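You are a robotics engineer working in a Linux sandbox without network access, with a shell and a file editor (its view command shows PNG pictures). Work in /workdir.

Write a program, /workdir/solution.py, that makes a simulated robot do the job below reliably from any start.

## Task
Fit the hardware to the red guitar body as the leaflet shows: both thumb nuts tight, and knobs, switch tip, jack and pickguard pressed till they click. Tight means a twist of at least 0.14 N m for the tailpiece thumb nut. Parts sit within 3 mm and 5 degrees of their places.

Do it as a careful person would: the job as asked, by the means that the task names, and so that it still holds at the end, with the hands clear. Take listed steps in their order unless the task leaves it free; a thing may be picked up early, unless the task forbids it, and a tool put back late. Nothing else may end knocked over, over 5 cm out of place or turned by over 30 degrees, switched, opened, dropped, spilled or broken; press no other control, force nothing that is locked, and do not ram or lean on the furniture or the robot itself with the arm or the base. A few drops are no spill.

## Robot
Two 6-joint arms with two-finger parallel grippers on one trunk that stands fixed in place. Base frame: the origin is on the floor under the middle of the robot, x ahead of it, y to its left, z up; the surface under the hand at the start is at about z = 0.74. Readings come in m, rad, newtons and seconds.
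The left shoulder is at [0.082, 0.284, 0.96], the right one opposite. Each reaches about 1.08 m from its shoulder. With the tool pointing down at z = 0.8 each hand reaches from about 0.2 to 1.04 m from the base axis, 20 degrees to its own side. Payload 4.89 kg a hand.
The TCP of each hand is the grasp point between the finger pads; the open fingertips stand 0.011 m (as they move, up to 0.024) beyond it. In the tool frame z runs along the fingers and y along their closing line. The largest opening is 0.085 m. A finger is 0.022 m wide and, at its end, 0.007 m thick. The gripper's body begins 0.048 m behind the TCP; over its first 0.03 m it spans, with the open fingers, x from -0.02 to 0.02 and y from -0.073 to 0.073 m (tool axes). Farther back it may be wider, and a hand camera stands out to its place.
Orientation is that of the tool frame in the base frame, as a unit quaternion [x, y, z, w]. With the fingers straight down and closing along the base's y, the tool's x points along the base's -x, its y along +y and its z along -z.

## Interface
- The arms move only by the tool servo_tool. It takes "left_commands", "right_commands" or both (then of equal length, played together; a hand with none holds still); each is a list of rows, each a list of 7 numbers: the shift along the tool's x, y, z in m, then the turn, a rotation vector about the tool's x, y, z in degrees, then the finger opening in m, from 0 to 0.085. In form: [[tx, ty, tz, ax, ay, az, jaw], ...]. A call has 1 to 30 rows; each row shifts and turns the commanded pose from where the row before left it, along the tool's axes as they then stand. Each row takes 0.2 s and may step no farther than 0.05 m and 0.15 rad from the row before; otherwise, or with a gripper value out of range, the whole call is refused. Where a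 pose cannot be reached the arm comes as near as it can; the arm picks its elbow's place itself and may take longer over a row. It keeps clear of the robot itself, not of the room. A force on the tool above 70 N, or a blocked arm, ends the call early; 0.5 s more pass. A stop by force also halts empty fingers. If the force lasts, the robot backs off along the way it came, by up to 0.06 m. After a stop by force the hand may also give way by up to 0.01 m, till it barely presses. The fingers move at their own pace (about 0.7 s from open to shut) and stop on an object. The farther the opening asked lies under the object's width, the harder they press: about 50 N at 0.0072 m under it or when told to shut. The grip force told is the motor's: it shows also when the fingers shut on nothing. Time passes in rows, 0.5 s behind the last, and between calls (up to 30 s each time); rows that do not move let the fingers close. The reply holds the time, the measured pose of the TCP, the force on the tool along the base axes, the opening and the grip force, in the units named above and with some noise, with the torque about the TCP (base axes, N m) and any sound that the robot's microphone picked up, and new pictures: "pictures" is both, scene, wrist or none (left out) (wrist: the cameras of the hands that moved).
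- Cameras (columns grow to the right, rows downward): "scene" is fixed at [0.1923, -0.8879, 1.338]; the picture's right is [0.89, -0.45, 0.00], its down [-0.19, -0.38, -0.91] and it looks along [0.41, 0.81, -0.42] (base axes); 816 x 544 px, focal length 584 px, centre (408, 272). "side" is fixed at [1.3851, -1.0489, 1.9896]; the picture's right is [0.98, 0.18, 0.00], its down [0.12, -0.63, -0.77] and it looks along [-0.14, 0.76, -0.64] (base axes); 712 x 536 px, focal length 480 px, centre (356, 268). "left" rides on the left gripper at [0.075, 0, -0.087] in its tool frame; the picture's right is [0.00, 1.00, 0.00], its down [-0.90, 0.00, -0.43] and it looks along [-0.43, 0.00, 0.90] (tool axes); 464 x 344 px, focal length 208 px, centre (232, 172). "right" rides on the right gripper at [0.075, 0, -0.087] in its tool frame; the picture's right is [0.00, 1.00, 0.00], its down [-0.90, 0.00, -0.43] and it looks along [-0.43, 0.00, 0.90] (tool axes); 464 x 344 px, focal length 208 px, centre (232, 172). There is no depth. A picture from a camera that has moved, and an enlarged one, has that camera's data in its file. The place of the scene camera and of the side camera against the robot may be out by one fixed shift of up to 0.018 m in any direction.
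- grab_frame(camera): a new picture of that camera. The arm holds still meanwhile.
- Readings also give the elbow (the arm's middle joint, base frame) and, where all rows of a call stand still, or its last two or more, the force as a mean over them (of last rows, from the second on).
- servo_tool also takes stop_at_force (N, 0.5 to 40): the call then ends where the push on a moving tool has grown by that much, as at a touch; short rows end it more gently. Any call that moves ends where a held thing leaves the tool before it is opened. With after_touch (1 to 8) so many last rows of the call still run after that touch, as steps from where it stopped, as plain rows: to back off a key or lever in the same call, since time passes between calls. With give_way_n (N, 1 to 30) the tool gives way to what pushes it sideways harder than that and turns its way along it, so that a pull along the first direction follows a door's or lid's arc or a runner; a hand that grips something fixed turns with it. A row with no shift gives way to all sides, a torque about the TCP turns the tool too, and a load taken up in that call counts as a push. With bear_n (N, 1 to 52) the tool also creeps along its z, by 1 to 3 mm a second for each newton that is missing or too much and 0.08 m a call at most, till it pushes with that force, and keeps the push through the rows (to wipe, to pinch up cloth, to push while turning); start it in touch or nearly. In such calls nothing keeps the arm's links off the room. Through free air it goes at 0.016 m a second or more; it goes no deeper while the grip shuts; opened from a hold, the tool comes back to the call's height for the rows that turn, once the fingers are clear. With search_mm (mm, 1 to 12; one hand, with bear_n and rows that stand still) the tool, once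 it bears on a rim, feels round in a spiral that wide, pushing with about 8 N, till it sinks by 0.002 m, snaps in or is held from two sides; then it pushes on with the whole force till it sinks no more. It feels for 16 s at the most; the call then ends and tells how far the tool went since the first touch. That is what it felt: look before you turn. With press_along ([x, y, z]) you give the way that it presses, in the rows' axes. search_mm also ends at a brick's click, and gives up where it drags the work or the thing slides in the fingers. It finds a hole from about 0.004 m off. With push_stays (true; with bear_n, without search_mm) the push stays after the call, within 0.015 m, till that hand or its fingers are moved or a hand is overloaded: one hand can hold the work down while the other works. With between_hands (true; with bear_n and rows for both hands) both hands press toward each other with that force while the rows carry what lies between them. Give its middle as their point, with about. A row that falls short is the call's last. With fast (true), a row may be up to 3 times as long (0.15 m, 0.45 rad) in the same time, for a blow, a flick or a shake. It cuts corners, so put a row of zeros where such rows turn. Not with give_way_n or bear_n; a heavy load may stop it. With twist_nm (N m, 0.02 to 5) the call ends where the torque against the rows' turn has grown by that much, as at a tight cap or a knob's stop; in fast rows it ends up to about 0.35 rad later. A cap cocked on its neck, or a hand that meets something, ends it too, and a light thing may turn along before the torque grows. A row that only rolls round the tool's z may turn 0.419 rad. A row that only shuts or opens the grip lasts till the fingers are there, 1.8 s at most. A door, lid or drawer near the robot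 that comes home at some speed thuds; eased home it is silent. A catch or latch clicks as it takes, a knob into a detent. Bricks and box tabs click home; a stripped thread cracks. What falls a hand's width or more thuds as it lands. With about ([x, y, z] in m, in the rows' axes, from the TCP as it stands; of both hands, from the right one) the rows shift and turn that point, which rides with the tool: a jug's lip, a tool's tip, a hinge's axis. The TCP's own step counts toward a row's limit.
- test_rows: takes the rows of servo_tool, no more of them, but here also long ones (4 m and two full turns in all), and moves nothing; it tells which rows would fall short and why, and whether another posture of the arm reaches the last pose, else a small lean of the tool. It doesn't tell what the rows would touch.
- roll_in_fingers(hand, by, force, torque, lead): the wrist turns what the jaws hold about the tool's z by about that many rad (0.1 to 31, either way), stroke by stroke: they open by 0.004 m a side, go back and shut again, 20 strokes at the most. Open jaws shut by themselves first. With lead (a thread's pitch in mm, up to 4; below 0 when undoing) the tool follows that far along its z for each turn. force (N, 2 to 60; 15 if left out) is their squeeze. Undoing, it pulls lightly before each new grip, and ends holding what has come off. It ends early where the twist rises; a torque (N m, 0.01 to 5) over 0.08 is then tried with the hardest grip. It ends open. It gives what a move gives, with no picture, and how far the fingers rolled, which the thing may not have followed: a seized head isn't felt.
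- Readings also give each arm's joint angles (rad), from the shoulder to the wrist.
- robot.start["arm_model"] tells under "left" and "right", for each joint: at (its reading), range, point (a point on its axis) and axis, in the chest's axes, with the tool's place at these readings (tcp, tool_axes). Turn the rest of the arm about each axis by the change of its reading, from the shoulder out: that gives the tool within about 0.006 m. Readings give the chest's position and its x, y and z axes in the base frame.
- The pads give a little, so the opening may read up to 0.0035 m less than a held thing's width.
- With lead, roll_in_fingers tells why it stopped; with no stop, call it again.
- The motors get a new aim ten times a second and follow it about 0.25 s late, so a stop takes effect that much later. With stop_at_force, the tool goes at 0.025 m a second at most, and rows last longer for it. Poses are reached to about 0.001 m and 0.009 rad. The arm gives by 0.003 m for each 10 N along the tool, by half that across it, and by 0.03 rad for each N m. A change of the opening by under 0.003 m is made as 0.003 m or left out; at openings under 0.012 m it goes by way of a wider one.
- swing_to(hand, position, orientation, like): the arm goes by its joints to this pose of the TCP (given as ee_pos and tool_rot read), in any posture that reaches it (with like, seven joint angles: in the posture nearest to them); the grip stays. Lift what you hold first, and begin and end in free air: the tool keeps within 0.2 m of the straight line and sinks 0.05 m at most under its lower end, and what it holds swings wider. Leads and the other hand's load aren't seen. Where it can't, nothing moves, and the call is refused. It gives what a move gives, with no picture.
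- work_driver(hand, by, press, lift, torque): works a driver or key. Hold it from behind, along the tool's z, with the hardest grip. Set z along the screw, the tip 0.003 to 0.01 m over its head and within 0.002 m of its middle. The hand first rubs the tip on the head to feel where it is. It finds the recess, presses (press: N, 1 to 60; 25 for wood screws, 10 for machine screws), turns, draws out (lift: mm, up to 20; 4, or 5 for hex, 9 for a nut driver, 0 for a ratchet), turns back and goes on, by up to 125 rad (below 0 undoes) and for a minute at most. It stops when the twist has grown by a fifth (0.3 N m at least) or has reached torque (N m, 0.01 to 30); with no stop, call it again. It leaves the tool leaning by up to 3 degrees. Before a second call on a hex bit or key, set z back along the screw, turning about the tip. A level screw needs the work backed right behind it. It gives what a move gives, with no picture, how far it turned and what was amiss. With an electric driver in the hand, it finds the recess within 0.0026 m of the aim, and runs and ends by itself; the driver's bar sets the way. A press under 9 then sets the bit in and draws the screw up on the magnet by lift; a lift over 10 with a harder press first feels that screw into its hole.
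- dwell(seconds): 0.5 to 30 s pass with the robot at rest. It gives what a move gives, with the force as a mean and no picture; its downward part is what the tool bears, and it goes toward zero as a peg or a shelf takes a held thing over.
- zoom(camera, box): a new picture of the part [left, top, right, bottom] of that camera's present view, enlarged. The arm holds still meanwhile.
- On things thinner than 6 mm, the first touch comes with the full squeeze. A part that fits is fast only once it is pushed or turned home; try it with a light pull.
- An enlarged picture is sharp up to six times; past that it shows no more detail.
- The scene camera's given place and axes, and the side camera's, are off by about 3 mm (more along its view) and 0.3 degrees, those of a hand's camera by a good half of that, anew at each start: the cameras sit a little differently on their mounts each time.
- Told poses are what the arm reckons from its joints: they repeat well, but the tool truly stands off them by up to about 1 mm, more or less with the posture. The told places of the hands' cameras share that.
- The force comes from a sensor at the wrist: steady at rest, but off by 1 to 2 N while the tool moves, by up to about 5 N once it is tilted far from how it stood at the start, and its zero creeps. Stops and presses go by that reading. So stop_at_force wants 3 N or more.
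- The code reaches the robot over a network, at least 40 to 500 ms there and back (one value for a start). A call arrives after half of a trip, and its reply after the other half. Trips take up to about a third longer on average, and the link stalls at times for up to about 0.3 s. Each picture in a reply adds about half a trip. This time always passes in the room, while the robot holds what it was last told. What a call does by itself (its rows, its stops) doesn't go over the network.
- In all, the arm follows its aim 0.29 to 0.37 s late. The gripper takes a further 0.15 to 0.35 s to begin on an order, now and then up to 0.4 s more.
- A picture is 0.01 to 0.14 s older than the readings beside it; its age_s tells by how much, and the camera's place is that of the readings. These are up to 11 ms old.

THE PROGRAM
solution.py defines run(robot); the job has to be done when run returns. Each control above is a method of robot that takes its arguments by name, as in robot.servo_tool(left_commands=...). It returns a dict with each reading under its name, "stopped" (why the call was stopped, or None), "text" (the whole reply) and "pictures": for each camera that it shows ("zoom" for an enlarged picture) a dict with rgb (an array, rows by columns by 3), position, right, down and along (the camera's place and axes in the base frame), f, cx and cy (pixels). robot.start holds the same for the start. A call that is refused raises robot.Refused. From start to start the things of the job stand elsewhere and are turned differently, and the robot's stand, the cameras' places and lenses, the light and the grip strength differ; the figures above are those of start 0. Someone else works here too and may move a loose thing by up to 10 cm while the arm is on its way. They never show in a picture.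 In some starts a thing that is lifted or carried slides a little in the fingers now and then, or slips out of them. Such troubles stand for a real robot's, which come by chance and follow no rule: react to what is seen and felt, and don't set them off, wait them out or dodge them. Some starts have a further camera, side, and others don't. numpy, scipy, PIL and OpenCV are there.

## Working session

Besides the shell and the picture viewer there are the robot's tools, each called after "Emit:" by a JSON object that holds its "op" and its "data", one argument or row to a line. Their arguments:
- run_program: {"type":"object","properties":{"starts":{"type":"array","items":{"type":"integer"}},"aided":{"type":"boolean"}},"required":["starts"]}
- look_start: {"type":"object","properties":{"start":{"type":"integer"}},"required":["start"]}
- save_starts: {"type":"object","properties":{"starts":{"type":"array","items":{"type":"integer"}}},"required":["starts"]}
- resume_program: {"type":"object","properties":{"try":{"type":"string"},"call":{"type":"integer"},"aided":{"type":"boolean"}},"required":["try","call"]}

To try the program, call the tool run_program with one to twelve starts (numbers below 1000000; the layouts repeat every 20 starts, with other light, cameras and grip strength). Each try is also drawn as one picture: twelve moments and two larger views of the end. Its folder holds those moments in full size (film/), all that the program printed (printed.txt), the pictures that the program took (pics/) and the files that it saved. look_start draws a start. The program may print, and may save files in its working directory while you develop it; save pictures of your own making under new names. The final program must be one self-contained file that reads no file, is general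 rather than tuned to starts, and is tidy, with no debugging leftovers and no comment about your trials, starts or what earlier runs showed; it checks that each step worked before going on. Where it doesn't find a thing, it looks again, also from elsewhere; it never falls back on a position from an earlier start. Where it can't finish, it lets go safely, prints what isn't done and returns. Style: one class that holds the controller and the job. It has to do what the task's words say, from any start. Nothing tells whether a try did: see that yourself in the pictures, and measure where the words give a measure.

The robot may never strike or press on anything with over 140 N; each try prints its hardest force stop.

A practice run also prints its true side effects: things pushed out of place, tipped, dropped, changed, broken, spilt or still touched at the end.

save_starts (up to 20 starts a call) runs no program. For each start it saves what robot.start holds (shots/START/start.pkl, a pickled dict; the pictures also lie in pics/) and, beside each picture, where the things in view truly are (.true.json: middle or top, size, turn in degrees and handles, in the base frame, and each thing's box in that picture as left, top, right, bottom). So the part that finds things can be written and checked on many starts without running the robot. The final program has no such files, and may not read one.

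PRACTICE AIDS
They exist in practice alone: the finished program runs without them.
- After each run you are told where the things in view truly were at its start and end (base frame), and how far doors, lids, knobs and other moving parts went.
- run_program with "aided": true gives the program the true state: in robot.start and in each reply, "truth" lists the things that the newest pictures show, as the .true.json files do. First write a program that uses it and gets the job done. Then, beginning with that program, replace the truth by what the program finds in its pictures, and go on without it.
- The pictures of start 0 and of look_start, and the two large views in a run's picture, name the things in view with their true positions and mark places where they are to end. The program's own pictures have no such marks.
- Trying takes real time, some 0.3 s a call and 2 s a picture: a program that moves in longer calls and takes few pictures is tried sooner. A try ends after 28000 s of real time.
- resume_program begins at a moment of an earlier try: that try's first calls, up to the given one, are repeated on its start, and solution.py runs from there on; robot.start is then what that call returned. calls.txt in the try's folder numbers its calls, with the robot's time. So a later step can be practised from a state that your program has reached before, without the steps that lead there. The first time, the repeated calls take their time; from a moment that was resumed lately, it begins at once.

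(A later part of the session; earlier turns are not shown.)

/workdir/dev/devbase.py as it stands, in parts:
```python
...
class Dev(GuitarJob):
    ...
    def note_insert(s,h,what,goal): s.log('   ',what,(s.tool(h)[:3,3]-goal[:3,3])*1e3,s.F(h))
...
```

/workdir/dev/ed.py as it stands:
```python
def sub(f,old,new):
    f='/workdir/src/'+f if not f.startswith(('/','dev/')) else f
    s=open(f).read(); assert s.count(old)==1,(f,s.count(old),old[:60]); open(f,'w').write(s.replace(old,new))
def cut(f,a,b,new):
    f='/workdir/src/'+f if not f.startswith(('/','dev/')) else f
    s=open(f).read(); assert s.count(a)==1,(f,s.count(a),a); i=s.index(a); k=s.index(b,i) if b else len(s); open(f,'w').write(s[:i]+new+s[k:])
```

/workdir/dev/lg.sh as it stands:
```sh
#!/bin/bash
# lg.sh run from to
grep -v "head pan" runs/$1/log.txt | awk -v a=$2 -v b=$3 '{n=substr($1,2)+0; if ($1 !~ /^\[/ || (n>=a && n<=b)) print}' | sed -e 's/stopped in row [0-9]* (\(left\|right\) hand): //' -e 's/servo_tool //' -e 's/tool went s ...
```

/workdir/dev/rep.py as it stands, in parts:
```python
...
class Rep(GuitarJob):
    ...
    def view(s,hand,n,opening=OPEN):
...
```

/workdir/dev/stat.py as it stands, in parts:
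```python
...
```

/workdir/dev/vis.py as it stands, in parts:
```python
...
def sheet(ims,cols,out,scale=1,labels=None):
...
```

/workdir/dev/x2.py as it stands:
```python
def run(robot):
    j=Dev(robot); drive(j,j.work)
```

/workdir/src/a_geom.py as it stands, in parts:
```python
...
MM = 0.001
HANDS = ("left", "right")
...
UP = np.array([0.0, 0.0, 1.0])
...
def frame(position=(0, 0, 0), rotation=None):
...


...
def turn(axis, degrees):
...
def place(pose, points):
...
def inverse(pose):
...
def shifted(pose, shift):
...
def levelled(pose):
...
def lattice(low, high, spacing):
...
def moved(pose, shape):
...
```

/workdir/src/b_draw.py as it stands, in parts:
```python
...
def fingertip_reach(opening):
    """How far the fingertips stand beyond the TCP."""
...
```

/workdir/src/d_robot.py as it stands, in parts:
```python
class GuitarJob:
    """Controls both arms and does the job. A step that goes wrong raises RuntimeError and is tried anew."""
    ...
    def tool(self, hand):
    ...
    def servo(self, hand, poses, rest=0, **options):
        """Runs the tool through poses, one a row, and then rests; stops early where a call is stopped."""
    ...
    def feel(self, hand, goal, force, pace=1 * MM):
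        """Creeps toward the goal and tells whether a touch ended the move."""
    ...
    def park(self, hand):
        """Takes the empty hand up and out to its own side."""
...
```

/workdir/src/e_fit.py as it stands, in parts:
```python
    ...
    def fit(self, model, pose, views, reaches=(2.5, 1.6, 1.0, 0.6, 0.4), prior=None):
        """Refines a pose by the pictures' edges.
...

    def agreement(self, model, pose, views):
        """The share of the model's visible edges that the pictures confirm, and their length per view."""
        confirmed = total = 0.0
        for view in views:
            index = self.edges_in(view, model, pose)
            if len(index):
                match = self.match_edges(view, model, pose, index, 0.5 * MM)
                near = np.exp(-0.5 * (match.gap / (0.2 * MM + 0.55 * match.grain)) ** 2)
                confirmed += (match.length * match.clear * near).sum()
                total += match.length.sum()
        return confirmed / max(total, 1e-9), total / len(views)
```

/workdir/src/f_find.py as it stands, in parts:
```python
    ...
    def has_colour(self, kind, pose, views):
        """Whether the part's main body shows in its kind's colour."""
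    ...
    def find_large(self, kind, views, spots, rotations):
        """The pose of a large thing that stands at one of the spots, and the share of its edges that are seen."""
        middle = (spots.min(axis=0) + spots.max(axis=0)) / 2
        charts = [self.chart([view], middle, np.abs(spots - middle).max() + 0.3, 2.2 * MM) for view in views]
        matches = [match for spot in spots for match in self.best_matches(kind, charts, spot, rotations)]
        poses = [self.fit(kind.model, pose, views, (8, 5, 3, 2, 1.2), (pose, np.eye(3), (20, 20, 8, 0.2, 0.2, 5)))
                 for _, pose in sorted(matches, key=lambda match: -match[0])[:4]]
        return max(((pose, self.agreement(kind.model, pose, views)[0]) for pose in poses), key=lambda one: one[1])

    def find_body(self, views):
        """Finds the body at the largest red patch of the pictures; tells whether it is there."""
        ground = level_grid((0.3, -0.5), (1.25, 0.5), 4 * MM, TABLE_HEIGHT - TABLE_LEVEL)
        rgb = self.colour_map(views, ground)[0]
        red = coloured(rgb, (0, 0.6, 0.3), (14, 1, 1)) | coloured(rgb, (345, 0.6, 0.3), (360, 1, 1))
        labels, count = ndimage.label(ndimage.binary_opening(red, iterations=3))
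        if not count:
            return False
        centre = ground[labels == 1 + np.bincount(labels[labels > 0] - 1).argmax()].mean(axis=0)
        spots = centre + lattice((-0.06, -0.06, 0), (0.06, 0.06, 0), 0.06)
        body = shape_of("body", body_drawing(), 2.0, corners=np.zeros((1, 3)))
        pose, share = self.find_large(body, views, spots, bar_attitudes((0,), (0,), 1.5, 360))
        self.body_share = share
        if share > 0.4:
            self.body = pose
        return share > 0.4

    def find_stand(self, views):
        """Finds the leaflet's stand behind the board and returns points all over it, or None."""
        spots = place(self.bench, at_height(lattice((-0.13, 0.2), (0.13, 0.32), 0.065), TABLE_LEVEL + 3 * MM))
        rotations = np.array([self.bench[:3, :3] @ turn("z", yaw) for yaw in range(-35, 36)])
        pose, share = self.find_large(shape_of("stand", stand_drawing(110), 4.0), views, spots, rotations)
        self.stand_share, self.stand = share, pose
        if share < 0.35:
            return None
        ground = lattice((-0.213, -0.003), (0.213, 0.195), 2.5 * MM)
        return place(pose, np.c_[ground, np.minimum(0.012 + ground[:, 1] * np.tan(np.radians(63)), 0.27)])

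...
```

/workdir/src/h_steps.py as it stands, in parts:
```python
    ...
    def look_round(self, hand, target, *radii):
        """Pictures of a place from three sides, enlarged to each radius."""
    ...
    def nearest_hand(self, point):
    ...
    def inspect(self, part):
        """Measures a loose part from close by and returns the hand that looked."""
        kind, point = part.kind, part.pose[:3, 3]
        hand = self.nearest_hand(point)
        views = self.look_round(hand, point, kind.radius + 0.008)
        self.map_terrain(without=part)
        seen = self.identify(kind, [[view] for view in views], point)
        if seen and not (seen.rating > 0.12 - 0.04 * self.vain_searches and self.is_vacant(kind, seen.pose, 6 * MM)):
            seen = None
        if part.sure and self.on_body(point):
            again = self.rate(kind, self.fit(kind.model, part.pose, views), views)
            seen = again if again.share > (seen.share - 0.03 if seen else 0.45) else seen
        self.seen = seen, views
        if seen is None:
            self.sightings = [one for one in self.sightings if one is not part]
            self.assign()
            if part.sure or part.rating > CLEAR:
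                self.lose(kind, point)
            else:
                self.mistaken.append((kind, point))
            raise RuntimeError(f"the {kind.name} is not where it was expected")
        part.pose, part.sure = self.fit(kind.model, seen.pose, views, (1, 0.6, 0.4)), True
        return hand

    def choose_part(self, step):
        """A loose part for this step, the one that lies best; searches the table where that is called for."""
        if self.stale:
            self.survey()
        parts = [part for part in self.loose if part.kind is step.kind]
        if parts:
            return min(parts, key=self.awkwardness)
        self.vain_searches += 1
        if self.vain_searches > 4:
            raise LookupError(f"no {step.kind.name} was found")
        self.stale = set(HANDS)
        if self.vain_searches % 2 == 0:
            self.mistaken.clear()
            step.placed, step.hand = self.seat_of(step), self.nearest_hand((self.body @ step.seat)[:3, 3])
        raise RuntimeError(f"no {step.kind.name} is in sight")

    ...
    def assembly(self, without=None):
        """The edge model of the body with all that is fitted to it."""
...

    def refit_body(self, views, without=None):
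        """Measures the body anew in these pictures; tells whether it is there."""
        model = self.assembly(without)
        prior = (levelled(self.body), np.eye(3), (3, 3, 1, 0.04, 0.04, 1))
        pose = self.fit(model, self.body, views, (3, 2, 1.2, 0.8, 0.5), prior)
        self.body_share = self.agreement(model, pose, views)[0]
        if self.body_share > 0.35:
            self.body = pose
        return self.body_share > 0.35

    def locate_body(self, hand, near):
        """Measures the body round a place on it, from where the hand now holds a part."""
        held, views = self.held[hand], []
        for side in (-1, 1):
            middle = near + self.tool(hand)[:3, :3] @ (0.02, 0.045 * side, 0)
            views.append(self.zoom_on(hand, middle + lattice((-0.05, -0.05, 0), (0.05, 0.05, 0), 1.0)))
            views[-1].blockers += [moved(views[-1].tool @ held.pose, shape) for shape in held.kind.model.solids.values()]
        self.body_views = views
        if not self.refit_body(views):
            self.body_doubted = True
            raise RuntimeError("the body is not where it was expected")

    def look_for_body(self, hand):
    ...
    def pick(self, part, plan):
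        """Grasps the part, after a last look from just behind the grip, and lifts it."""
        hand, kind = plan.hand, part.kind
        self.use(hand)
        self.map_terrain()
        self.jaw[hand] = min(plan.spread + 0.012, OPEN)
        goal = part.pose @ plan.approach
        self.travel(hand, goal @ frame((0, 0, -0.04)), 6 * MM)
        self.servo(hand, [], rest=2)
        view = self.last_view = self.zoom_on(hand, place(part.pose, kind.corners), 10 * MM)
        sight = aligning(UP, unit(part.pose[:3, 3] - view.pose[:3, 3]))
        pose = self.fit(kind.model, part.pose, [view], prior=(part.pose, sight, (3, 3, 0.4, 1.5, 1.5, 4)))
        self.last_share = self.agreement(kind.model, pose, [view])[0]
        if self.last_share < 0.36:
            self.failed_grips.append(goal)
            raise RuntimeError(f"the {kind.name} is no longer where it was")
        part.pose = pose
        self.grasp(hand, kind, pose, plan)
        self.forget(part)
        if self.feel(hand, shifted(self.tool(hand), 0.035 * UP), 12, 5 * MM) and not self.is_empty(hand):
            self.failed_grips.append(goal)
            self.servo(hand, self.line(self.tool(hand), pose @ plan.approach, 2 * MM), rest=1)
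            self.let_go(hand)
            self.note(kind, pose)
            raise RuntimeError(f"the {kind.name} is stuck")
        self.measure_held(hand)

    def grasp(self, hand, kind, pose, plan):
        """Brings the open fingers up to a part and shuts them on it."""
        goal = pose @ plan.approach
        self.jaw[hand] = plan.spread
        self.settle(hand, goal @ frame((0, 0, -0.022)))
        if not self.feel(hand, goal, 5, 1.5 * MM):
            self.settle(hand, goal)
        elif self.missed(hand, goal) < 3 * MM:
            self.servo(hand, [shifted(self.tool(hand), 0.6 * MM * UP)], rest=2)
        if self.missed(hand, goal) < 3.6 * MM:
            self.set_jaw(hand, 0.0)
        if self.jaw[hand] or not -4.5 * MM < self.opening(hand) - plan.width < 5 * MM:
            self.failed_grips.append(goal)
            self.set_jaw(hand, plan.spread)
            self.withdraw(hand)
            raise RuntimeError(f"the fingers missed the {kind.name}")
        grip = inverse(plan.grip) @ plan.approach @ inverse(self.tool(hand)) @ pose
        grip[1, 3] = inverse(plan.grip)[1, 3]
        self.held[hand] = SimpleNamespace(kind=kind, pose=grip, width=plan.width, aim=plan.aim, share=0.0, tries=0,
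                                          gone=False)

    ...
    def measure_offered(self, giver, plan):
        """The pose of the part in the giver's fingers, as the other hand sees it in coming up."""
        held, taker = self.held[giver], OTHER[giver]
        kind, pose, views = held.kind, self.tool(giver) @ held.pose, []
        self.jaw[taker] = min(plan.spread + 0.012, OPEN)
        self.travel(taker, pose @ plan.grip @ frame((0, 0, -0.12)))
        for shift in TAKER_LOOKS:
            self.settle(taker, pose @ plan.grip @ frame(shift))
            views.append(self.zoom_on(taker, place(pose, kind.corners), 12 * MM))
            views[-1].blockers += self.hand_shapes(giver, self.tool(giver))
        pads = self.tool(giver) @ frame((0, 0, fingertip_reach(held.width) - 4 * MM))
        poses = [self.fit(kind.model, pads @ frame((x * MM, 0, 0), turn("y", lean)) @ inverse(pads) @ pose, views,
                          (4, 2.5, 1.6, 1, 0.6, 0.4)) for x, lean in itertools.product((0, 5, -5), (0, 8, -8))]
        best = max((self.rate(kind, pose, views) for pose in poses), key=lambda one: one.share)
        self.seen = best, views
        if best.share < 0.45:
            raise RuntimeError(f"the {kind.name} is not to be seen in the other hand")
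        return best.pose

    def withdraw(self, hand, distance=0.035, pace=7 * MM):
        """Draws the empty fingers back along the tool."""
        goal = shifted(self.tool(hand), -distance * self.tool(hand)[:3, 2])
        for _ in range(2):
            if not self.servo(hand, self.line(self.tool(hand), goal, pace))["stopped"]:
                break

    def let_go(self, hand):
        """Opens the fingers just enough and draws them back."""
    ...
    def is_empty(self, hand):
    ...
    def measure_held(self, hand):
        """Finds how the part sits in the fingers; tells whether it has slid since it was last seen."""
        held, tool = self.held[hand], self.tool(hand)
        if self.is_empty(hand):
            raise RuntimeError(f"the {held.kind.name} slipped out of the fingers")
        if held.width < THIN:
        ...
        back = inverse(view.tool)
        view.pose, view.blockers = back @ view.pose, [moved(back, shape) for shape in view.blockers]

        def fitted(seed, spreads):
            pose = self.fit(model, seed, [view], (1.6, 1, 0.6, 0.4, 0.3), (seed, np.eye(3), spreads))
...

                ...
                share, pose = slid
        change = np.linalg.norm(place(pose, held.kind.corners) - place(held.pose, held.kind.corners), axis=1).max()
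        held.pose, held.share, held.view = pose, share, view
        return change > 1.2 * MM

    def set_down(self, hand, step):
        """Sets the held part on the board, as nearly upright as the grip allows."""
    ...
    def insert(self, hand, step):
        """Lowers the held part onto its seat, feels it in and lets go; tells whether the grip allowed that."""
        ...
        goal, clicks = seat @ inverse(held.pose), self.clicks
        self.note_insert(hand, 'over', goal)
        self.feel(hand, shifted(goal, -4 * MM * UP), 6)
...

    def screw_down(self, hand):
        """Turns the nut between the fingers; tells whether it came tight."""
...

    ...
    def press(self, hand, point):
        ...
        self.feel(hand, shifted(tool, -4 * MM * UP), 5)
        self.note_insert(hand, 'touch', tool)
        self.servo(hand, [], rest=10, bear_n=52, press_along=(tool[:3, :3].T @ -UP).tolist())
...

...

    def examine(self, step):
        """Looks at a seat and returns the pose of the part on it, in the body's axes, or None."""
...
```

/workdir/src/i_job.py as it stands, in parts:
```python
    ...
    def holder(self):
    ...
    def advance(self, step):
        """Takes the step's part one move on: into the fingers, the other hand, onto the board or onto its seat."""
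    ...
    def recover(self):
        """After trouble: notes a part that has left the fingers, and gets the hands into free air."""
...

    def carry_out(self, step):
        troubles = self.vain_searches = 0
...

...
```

```bash
cd /workdir && for s in 128 136 138; do echo == $s; dev/lg.sh 013_start$s 20 9999 220 | grep -v SURVEY; done
```

```text
== 128
[73 84s] inspect bridge [820.1 406.4 747. ] tilt 87.7 share 0.71 rating 0.28 | truth d [0.1 0.4 1. ] tilt 90
[73 84s] plan pass left cost 18.8 lean 15 grip lean 90 width 12.8 spread 17.0 in hand [19.3  0.1 31. ] [-15.7 119.3 119.3] t 0
[88 108s]   held 0.77 SLID [-0.9  1.4  4.5] [-0.5 -3.9 -1.1] w 9.2 last 0.82
[90 115s]   held 0.75  [0.  0.  0.2] [ 0.2 -0.   0.5] w 9.2 last 0.82
[106 141s]   offered 0.81 [-0.5 -5.4  2.4] [-5.2 -0.6  4.2] at [702.8 298.6 810. ] taker in hand [10.   0.  16.4] [-180.   -0.   -0.] leans 45 45
[121 171s]   held 0.82  [0.2 0.  0.3] [-0.2  0.1  0.1] w 12.8 last 0.82
[128 180s]   body 0.91 [ 0.6 -0.4  1.4] [ 0.  -0.3 -0.1]
[129 180s]   held 0.82  [-0.2 -0.1  0.2] [ 0.5 -0.1  0.1] w 12.8 last 0.82
[133 186s]     over [-0.4 -0.2 11.8] F [ 0.1 -0.2 -0.4] w 12.8
[134 190s]     felt [ 0.2 -0.1 -0.1] F [ 0.3 -0.4  0.7] w 12.8
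[134 190s]     searched [ 0.2 -0.1 -0.1] F [ 0.3 -0.4  0.7] w 12.8
[142 200s] EXAM bridge ok share 0.87 aside 0.1 above 0.3 lean 0.4  | truth d [0.1 0.7 2.8] tilt 0
[148 208s] inspect pickguard [ 567.3 -241.3  754.3] tilt 21.8 share 0.81 rating 0.48 | truth d [1.3 0.7 1.3] tilt 22
[148 208s] plan seat right cost 3.9 lean 21 grip lean 15 width 48.2 spread 62.0 in hand [-25.9   0.2  17. ] [-178.5   -0.   -23.5] t 0
[163 234s]   held 0.84 SLID [0.3 0.6 0.4] [ 0.4  0.8 -0.9] w 48.0 last 0.93
[170 244s]   body 0.87 [-0.1 -1.5  0.2] [-0.  0. -0.]
[171 244s]   held 0.91  [ 0.2 -0.1 -0.3] [ 0.1 -0.7  0. ] w 48.0 last 0.93
[175 250s]     over [-0.2  0.9  9.4] F [-0.1  0.1  0.5] w 48.0
[176 252s]     felt [-0.2  0.7  7.5] F [-0.4  0.5  1.4] w 48.0
[177 258s]   > the right : [0.0025, -0.001, -0.0085] | heard: snap | it sank and bears again, or is held from two sides
[177 258s]     searched [ 2.4 -0.3 -1.2] F [-4.   1.2  2.8] w 48.0
[185 268s] EXAM pickguard ok share 0.88 aside 0.2 above -0.2 lean 0.6 fast | truth d [0.2 1.6 1.3] tilt 0
== 136
[72 108s] inspect pickguard [ 613.1 -246.3  758.8] tilt 48.4 share 0.75 rating 0.46 | truth d [ 0.1 -1.3  0.8] tilt 49
[72 108s] plan pass right cost 14.1 lean 34 grip lean 90 width 2.5 spread 31.0 in hand [-25.   -6.8  24.6] [   0.  -127.3 -127.3] t 4
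[86 144s]   held 0.00  [0. 0. 0.] [0. 0. 0.] w 3.2 last 0.86
[87 148s]   held 0.00  [0. 0. 0.] [0. 0. 0.] w 3.2 last 0.86
[103 179s]   offered 0.85 [0.9 7.  1.9] [0.9 0.4 5.4] at [ 663.1 -134.3  826.3] taker in hand [25.  -0.2 19.7] [  -0. -180.   -0.] leans 45 45
[118 210s]   held 0.86 SLID [ 0.1 -0.4  1. ] [0.2 0.  0.2] w 48.0 last 0.86
[125 222s]   body 0.89 [-0.8 -0.9  0.6] [-0.1  0.1  0.2]
[126 222s]   held 0.80  [ 0.2  0.1 -0.3] [-0.7  0.3  0. ] w 48.0 last 0.86
[130 231s]     over [ 0.6  0.3 10.2] F [0.4 0.2 0.5] w 48.0
[131 234s]     felt [0.3 0.  1.8] F [-0.3  0.5  1.7] w 48.0
[132 252s]   > the left : [-0.0014, 0.0002, -0.0003]
[132 252s]     searched [-1.   0.4  1.3] F [6.7 2.  7.7] w 48.0
[140 265s] EXAM pickguard ok share 0.83 aside 0.4 above 1.9 lean 0.4  | truth d [-0.2  1.   0.7] tilt 0
[146 280s]     touch [ 0.5  0.4 -0.3] F [0.8 0.3 1.8] w 0.0
[147 283s]     pressed [ 0.6 -0.5 -2. ] F [-12.4   7.1  52.1] w 0.0
[154 298s]     touch [ 0.6  0.  -0.1] F [-0.1  0.2  1.3] w 0.0
[155 301s]   > heard: snap
[155 301s]     pressed [ 0.4  0.1 -2.2] F [-14.3   6.3  51.3] w 0.0
[162 311s] EXAM pickguard ok share 0.83 aside 0.2 above 0.5 lean 0.5 fast | truth d [0.1 1.8 0.2] tilt 0
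== 138
[72 102s] inspect pickguard [ 609.2 -295.4  759.1] tilt 31.4 share 0.68 rating 0.35 | truth d [-1.8 -0.4  2.1] tilt 31
[72 102s] plan pass right cost 15.2 lean 35 grip lean 90 width 2.5 spread 52.0 in hand [-25.   -6.8  24.6] [   0.  -127.3 -127.3] t 0
[86 132s]   held 0.00  [0. 0. 0.] [0. 0. 0.] w 2.9 last 0.81
[87 134s]   held 0.00  [0. 0. 0.] [0. 0. 0.] w 2.9 last 0.81
[103 164s]   offered 0.27 [1.9 2.9 6.1] [ 3.8  7.8 -0.3] at [ 614.1 -234.9  830.7] taker in hand [25.  -0.2 19.7] [  -0. -180.   -0.] leans 45 45
[105 172s] TROUBLE the pickguard is not to be seen in the other hand
[107 175s]   held 0.00  [0. 0. 0.] [0. 0. 0.] w 2.9 last 0.81
[123 204s]   offered 0.22 [3.4 2.2 1.1] [8.  4.9 1.4] at [ 615.3 -238.7  827.5] taker in hand [25.  -0.2 19.7] [  -0. -180.   -0.] leans 45 46
[125 213s] TROUBLE the pickguard is not to be seen in the other hand
[131 223s]   held 0.00  [0. 0. 0.] [0. 0. 0.] w 2.9 last 0.81
[135 231s] set down [ 612.2 -241.4  768.7] tilt 45 lean 45
[141 239s] inspect pickguard [ 612.9 -239.4  758.7] tilt 31.4 share 0.71 rating 0.48 | truth d [-2.1 -0.4  1.7] tilt 31
[141 239s] plan pass right cost 21.2 lean 34 grip lean 90 width 2.5 spread 52.0 in hand [-25.   -6.8  24.6] [   0.  -127.3 -127.3] t 2
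[155 270s]   held 0.00  [0. 0. 0.] [0. 0. 0.] w 2.9 last 0.73
[156 272s]   held 0.00  [0. 0. 0.] [0. 0. 0.] w 2.9 last 0.73
[172 302s]   offered 0.88 [1.  5.3 0.3] [ 0.4  0.5 -3.5] at [ 613.4 -236.6  824.5] taker in hand [25.  -0.2 19.7] [  -0. -180.   -0.] leans 45 45
[187 331s]   held 0.87 SLID [-0.4  0.   1. ] [ 0.3 -0.3  0. ] w 48.2 last 0.73
[194 343s]   body 0.94 [-0.5 -1.2  0.5] [ 0.  -0.1  0.1]
[195 343s]   held 0.85  [ 0.   0.1 -0.2] [-0.5  0.2 -0.1] w 48.2 last 0.73
[199 351s]     over [ 0.2 -0.3 10.9] F [-0.6  0.9  0. ] w 47.9
[200 354s]     felt [0.9 0.1 1.2] F [0.8 0.7 0.4] w 47.9
[201 372s]   > the left : [-0.0024, -0.0007, -0.0002]
[201 372s]     searched [-1.5 -0.8  0.8] F [4.5 0.4 6.4] w 47.9
[209 384s] EXAM pickguard ok share 0.85 aside 0.4 above 1.2 lean 0.7  | truth d [-1.8  0.9 -0.1] tilt 0
[215 398s]     touch [-0.3  0.3 -0.3] F [0.1 0.5 1. ] w 0.0
[216 401s]     pressed [ 0.   0.1 -2.1] F [-12.8   9.7  53.5] w 0.0
[223 416s]     touch [-0.7 -0.4 -0.5] F [0.3 0.4 0.6] w 0.0
[224 419s]   > heard: snap
[224 419s]     pressed [-0.7 -0.4 -2.2] F [-13.2   9.7  52.3] w 0.0
[231 428s] EXAM pickguard ok share 0.83 aside 0.1 above 0.3 lean 0.2 fast | truth d [-1.5  1.1 -0.5] tilt 0
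```

```bash
cd /workdir && ls runs/013_start123 | head -40; grep -n "^10[0-4] " runs/013_start123/calls.txt; python3 - <<'EOF'
import sys; sys.path.insert(0,'dev')
import cv2,glob
from vis import sheet
d='runs/013_start123/'
fs=[d+'o0110_exam_cream_pickup.jpg',d+'o0096_held_cream_pickup.jpg']
z=[int(l.split()[0]) for l in open(d+'calls.txt') if l.split()[-1]=='zoom']
pz=sorted(glob.glob(d+'pics/*_zoom.png'),key=lambda f:int(f.split('/')[-1].split('_')[0])); m=dict(zip(z,pz))
print([n for n in z if 90<n<112])
ims=[cv2.resize(cv2.imread(f)[...,::-1],(696,516)) for f in fs+[m[n] for n in z if 100<n<111][::2]]
sheet(ims,2,'view/a.png',1)
EOF
```

```text
calls.txt
film
film.png
log.txt
o0066_map.png
o0073_insp_cream_pickup.jpg
o0088_held_cream_pickup.jpg
o0096_held_cream_pickup.jpg
o0110_exam_cream_pickup.jpg
o0139_map.png
o0145_insp_cream_pickup.jpg
o0151_insp_cream_pickup.jpg
o0157_insp_cream_pickup.jpg
o0163_insp_cream_pickup.jpg
o0221_map.png
o0227_insp_cream_pickup.jpg
o0233_insp_cream_pickup.jpg
o0239_insp_cream_pickup.jpg
o0245_insp_cream_pickup.jpg
o0251_exam_cream_pickup.jpg
o0309_map.png
o0316_insp_cream_pickup.jpg
o0373_map.png
o0379_exam_cream_pickup.jpg
o0437_map.png
pics
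printed.txt
snap0066.pkl
snap0088.pkl
snap0104.pkl
snap0110.pkl
snap0145.pkl
snap0151.pkl
snap0157.pkl
snap0163.pkl
snap0227.pkl
snap0233.pkl
snap0239.pkl
snap0245.pkl
snap0251.pkl
100:100 159.3 s servo_tool
101:101 161.7 s servo_tool
102:102 180.1 s servo_tool
103:103 181.8 s servo_tool
104:104 183.8 s servo_tool
[94, 95, 96, 106, 108, 110]
```

View /workdir/view/a.png

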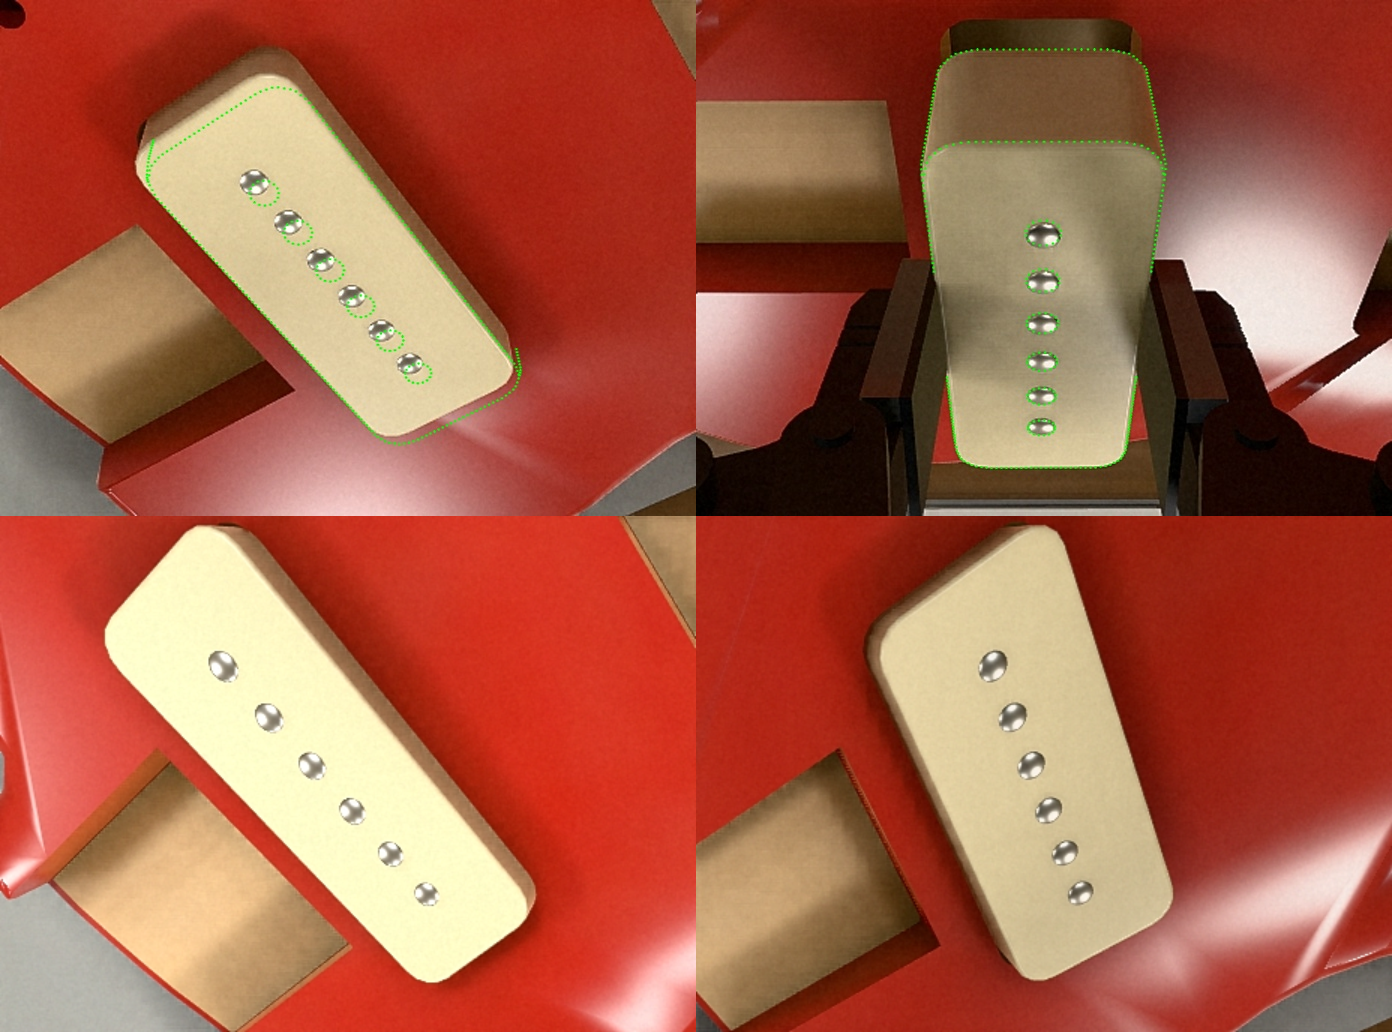

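```bash
cd /workdir && python3 - <<'EOF'
import sys; sys.path.insert(0,'dev')
import cv2,glob
from vis import sheet
d='runs/013_start138/'
z=[int(l.split()[0]) for l in open(d+'calls.txt') if l.split()[-1]=='zoom']
pz=sorted(glob.glob(d+'pics/*_zoom.png'),key=lambda f:int(f.split('/')[-1].split('_')[0])); m=dict(zip(z,pz))
fs=sorted(glob.glob(d+'o*offer*'))
print([n for n in z if 80<n<175])
ims=[cv2.resize(cv2.imread(f)[...,::-1],(464,344)) for f in fs+[m[n] for n in z if 88<n<124]]
sheet(ims,3,'view/a.png',1)
EOF
for k in 'black pickup' 'cream pickup' bridge tailpiece 'thumb nut' jack 'control plate' knob 'switch tip' pickguard; do echo "== $k"; python3 dev/stat.py 011 "$k" | grep -o 'f\[[^]]*\] s\[[^]]*\]' | sed -E 's/f\[\S+ \S+ (\S+)\] s\[(\S+) (\S+) (\S+)\]/\1>\4(\2,\3)/' | tr '\n' ' '; echo; done
```

```text
[93, 98, 103, 113, 118, 123, 137, 139, 141, 144, 162, 167, 172]
== black pickup

== cream pickup

== bridge

== tailpiece
18.5>-2.3(0.2,0.2) 
== thumb nut

== jack
1.2>-0.5(0.3,0.6) 17.5>-0.6(-1.,0.5) 18.3>-0.1(0.,0.5) 0.6>-1.(-1.7,-0.2) 15.7>14.3(-0.7,3.4) 1.>-0.8(0.3,-1.3) 
== control plate
12.>2.6(0.4,1.1) 13.9>2.6(-1.6,0.) 11.5>3.5(0.5,2.3) 13.3>7.(-0.5,-1.) 14.>7.(0.3,0.6) 14.1>1.5(0.8,1.6) 3.>2.1(3.2,0.7) 13.4>12.9(3.6,0.4) 14.3>13.2(0.4,2.6) 
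== knob
1.7>0.5(1.3,1.4) 2.>-1.(-0.,-0.4) 2.3>0.3(0.4,1.2) 11.4>-6.9(-0.6,-1.6) 1.5>-1.1(0.5,-0.1) 1.1>-0.6(1.5,1.9) 2.1>-0.4(0.8,-0.3) 11.>-1.8(-0.4,-0.3) 10.6>-2.7(-0.4,-1.2) 11.2>-5.6(-0.6,-1.3) 
== switch tip
3.7>-1.7(0.6,-0.3) 3.6>-9.1(-1.5,-0.7) 3.>-2.1(-0.5,-0.5) 
== pickguard
2.2>1.3(1.4,3.1) 
```

View /workdir/view/a.png

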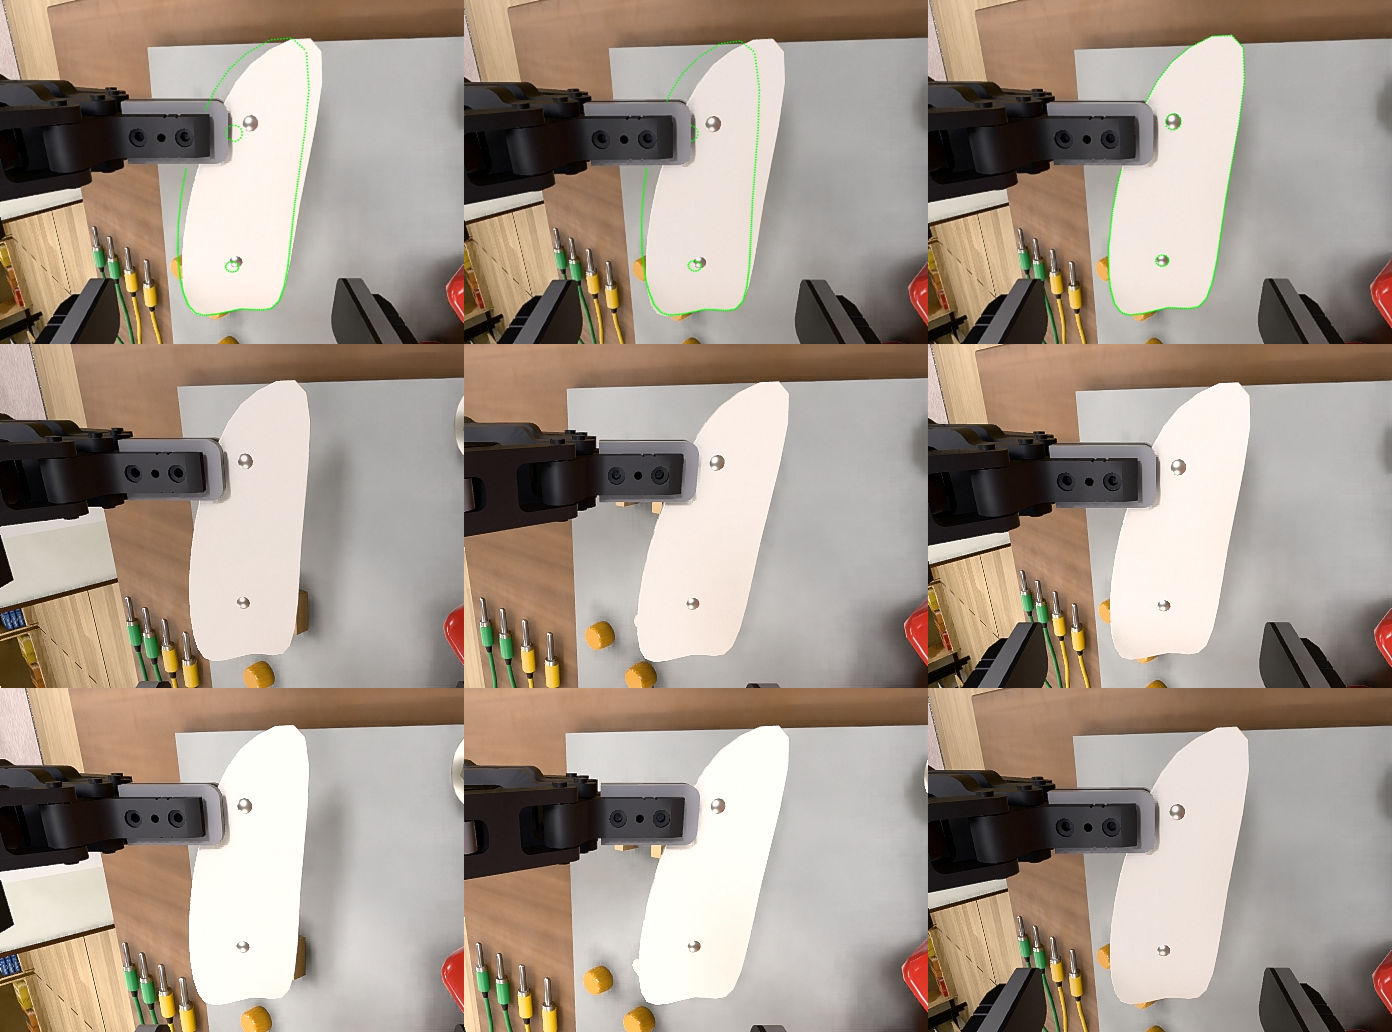

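```bash
cd /workdir && cat > /tmp/e.py <<'EOF'
exec(open('/workdir/dev/ed.py').read())
# hand-over measurement
cut('h_steps.py','''        pads = self.tool(giver) @ frame((0, 0, fingertip_reach(held.width) - 4 * MM))
''','''    def withdraw(''','''        seeds = [self.tool(giver) @ slid for slid in self.slides(held, (0, 6, -6), (0, 6), (0, 10, -10))]
        share, pose = self.best_fit(kind.model, seeds, views, (6, 4, 2.5, 1.6, 1, 0.6, 0.4))
        if share < 0.45:
            raise RuntimeError(f"the {kind.name} is not to be seen in the other hand")
        return pose

    @staticmethod
    def slides(held, sideways, outward, leans):
        """The poses that the held part takes in sliding between the pads by these millimetres and degrees."""
        pads = frame((0, 0, fingertip_reach(held.width) - 4 * MM))
        return [pads @ frame((x * MM, 0, z * MM), turn("y", lean)) @ inverse(pads) @ held.pose
                for x, z, lean in itertools.product(sideways, outward, leans)]

''')
cut('h_steps.py','''        def fitted(seed, spreads):''','''        change = np.linalg.norm(place(pose, held.kind.corners)''','''        reaches = (1.6, 1, 0.6, 0.4, 0.3)
        share, pose = self.best_fit(model, [held.pose], [view], reaches, (0.8, 0.4, 0.5, 1, 1.5, 1))
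        if share < max(held.share - 0.07, 0.65):
            seeds = self.slides(held, (0, 3, -3, 6, -6), (0, 4), (0, 8, -8, 18, -18))
            slid = self.best_fit(model, seeds, [view], reaches, (2, 0.5, 1.5, 2, 6, 2))
            if slid[0] > share + 0.05 + 15 * np.linalg.norm(slid[1][:3, 3] - pose[:3, 3]):
                share, pose = slid
''')
sub('h_steps.py','''moved(back, shape) for shape in view.blockers]

        reaches''','''moved(back, shape) for shape in view.blockers]
        reaches''')
sub('h_steps.py','held.pose, held.share, held.view = pose, share, view','held.pose, held.share = pose, share')
sub('e_fit.py','''    def agreement(''','''    def best_fit(self, model, seeds, views, reaches, spreads=(8, 8, 8, 20, 20, 20)):
        """Refines each of the seeds and returns the best result: the share of its edges confirmed, and its pose."""
        poses = [self.fit(model, seed, views, reaches, (seed, np.eye(3), spreads)) for seed in seeds]
        return max(((self.agreement(model, pose, views)[0], pose) for pose in poses), key=lambda one: one[0])

    def agreement(''')
# body
cut('h_steps.py','''    def refit_body(''','''    def locate_body(''','''    def refit_body(self, views, without=None):
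        """Measures the body anew in these pictures."""
        model, seeds, spreads = self.assembly(without), [levelled(self.body)], (3, 3, 1, 0.04, 0.04, 1)
        share, pose = self.best_fit(model, seeds, views, (3, 2, 1.2, 0.8, 0.5), spreads)
        if share < 0.75:
            seeds += [shifted(seeds[0], shift) for shift in lattice((-0.004, -0.004, 0), (0.004, 0.004, 0), 1.0)]
            share, pose = self.best_fit(model, seeds, views, (5, 3, 2, 1.2, 0.8, 0.5), spreads)
        self.body_doubted = share < 0.4
        if self.body_doubted:
            raise RuntimeError("the body is not where it was expected")
        self.body = pose

''')
sub('h_steps.py','''        self.body_views = views
        if not self.refit_body(views):
            self.body_doubted = True
            raise RuntimeError("the body is not where it was expected")
''','''        self.refit_body(views)
''')
sub('h_steps.py','        self.seen = seen, views\n','')
sub('h_steps.py','view = self.last_view = self.zoom_on','view = self.zoom_on')
sub('h_steps.py','''        self.last_share = self.agreement(kind.model, pose, [view])[0]
        if self.last_share < 0.36:''','''        if self.agreement(kind.model, pose, [view])[0] < 0.36:''')
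cut('h_steps.py','''        self.note_insert(hand, 'over', goal)''','''    def screw_down(''','''        for force in (6,) if kind.screws else (6, 12):
            self.feel(hand, shifted(goal, -4 * MM * UP), force)
            entered = self.tool(hand)[2, 3] - goal[2, 3] < kind.entry / 2 * MM
            if self.is_empty(hand):
                raise RuntimeError(f"the {kind.name} slipped out of the fingers")
            if entered:
                break
        if kind.screws:
            step.fast = self.screw_down(hand)
        elif kind.clicks or not entered:
            self.bear_down(hand, 45 if kind.clicks else 10, **({} if entered else {"search_mm": 3}))
            step.fast = self.clicks > clicks
        self.let_go(hand)
        return True

    def bear_down(self, hand, force, **options):
        self.servo(hand, [], rest=10, bear_n=force, press_along=(self.tool(hand)[:3, :3].T @ -UP).tolist(), **options)

''')
cut('h_steps.py','''        self.note_insert(hand, 'touch', tool)''','''        self.withdraw(hand)
        return self.clicks > clicks''','''        self.bear_down(hand, 52)
''')
cut('h_steps.py','''    def examine(self, step):''',None,'''    def among_fittings(self, step, views):
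        """Copies of the pictures in which the body and the other steps' parts hide what lies behind them."""
        others = [moved(self.body, shape) for shape in [*self.assembly(without=step).solids.values(), self.slab]]
        return [SimpleNamespace(**{**vars(view), "blockers": view.blockers + others}) for view in views]

    def fit_on_seat(self, kind, seat, views):
        """The best (share, pose) for a part that sits on this seat, or has stuck on its way in."""
        reaches = (2.5, 1.5, 1, 0.6, 0.4)
        home = self.best_fit(kind.model, [seat], views, reaches, (2, 2, 1, 0.5, 0.5, 3))
        seeds = [shifted(seat, rise * MM * UP) for rise in np.arange(-1.5, kind.entry + 3, 1.5)]
        stuck = self.best_fit(kind.model, seeds, views, reaches, (3, 3, 3, 3, 3, 3))
        return stuck if stuck[0] > home[0] + 0.03 else home

    def examine(self, step):
        """Looks at a seat and returns the pose of the part on it, in the body's axes, or None."""
        kind = step.kind
        views = self.look_round(step.hand, (self.body @ step.placed)[:3, 3], 0.075, kind.radius + 0.005)
        self.refit_body(views[::2], without=step)
        views = self.among_fittings(step, views[1::2])
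        share, pose = self.fit_on_seat(kind, self.body @ step.placed, views)
        return inverse(self.body) @ pose if share > 0.45 and self.has_colour(kind, pose, views) else None
''')
cut('h_steps.py','''        self.vain_searches += 1
''','''        self.stale = set(HANDS)
''','''        self.vain_searches += 1
''')
cut('f_find.py','''        poses = [self.fit(kind.model, pose, views, (8, 5, 3, 2, 1.2)''','''    def find_body(''','''        seeds = [pose for _, pose in sorted(matches, key=lambda match: -match[0])[:4]]
        return self.best_fit(kind.model, seeds, views, (8, 5, 3, 2, 1.2), (20, 20, 8, 0.2, 0.2, 5))

''')
sub('f_find.py','"""The pose of a large thing that stands at one of the spots, and the share of its edges that are seen."""','"""The best (share, pose) for a large thing that stands at one of the spots."""')
sub('f_find.py','pose, share = self.find_large(body','share, pose = self.find_large(body')
sub('f_find.py','pose, share = self.find_large(shape_of','share, pose = self.find_large(shape_of')
sub('f_find.py','        self.body_share = share\n','')
sub('f_find.py','        self.stand_share, self.stand = share, pose\n','')
cut('i_job.py','''    def carry_out(self, step):''',None,'''    def persist(self, action, done):
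        """Repeats an action, recovering from its troubles, till it is done or there is no more hope."""
        troubles = self.vain_searches = self.detours = 0
        while not done() and troubles + self.detours < 24 and self.vain_searches < 5:
            try:
                action()
            except TROUBLES as trouble:
                troubles += 1
                self.report(trouble)
                with contextlib.suppress(*TROUBLES):
                    self.recover()
        return done()

    def report(self, trouble):
        print(f"Trying again: {trouble}.")

    def review(self):
        """Looks the guitar over and reopens each step whose part does not show where it was fitted."""
        for hand in HANDS:
            steps = [step for step in self.steps if self.nearest_hand((self.body @ step.seat)[:3, 3]) == hand]
            if steps:
                points = np.array([(self.body @ step.fitted)[:3, 3] for step in steps])
                views = self.look_round(hand, (points.min(axis=0) + points.max(axis=0)) / 2, 0.11)
                self.refit_body(views)
            for step in steps:
                near = self.among_fittings(step, views)
                pose = self.body @ step.fitted
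                if self.best_fit(step.kind.model, [pose], near, (1.5, 1, 0.6), (1, 1, 1, 1, 1, 1))[0] < 0.4:
                    step.placed, step.fitted = step.fitted, None
        self.reviewed = True

    def fit_all(self):
        return all(self.persist(lambda: self.advance(step), lambda: step.fitted is not None) for step in self.steps)

    def stand_clear(self):
        """Sets down what is still held and takes both hands out of the way."""
        if self.holder():
            self.set_down(self.holder(), next(step for step in self.steps if step.fitted is None))
        for hand in HANDS:
            self.park(hand)
        self.parked = True

    def work(self):
        if self.persist(self.take_bearings, lambda: self.terrain is not None and "stand" in self.clutter):
            if self.fit_all():
                self.persist(self.review, lambda: self.reviewed)
                self.fit_all()
            self.persist(self.stand_clear, lambda: self.parked)
        undone = [step.kind.name for step in self.steps if step.fitted is None]
        print(f"Not fitted: {', '.join(undone)}." if undone else "All the hardware is fitted.")
''')
open('/workdir/src/z_run.py','w').write('''

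def run(robot):
    GuitarJob(robot).work()
''')
EOF
python3 /tmp/e.py && grep -n "detours\|LookupError" src/*.py
```

```text
src/d_robot.py:16:        self.steps = [SimpleNamespace(kind=self.kinds[name], seat=seat, fitted=None, detours=0,
src/g_plan.py:268:        attitudes, detour = {}, DETOUR + 2 * step.detours
src/h_steps.py:239:        step.detours += 1
src/h_steps.py:259:        step.detours += 1
src/h_steps.py:342:        step.detours, step.placed = step.detours + 1, None
src/i_job.py:77:        troubles = self.vain_searches = self.detours = 0
src/i_job.py:78:        while not done() and troubles + self.detours < 24 and self.vain_searches < 5:
```

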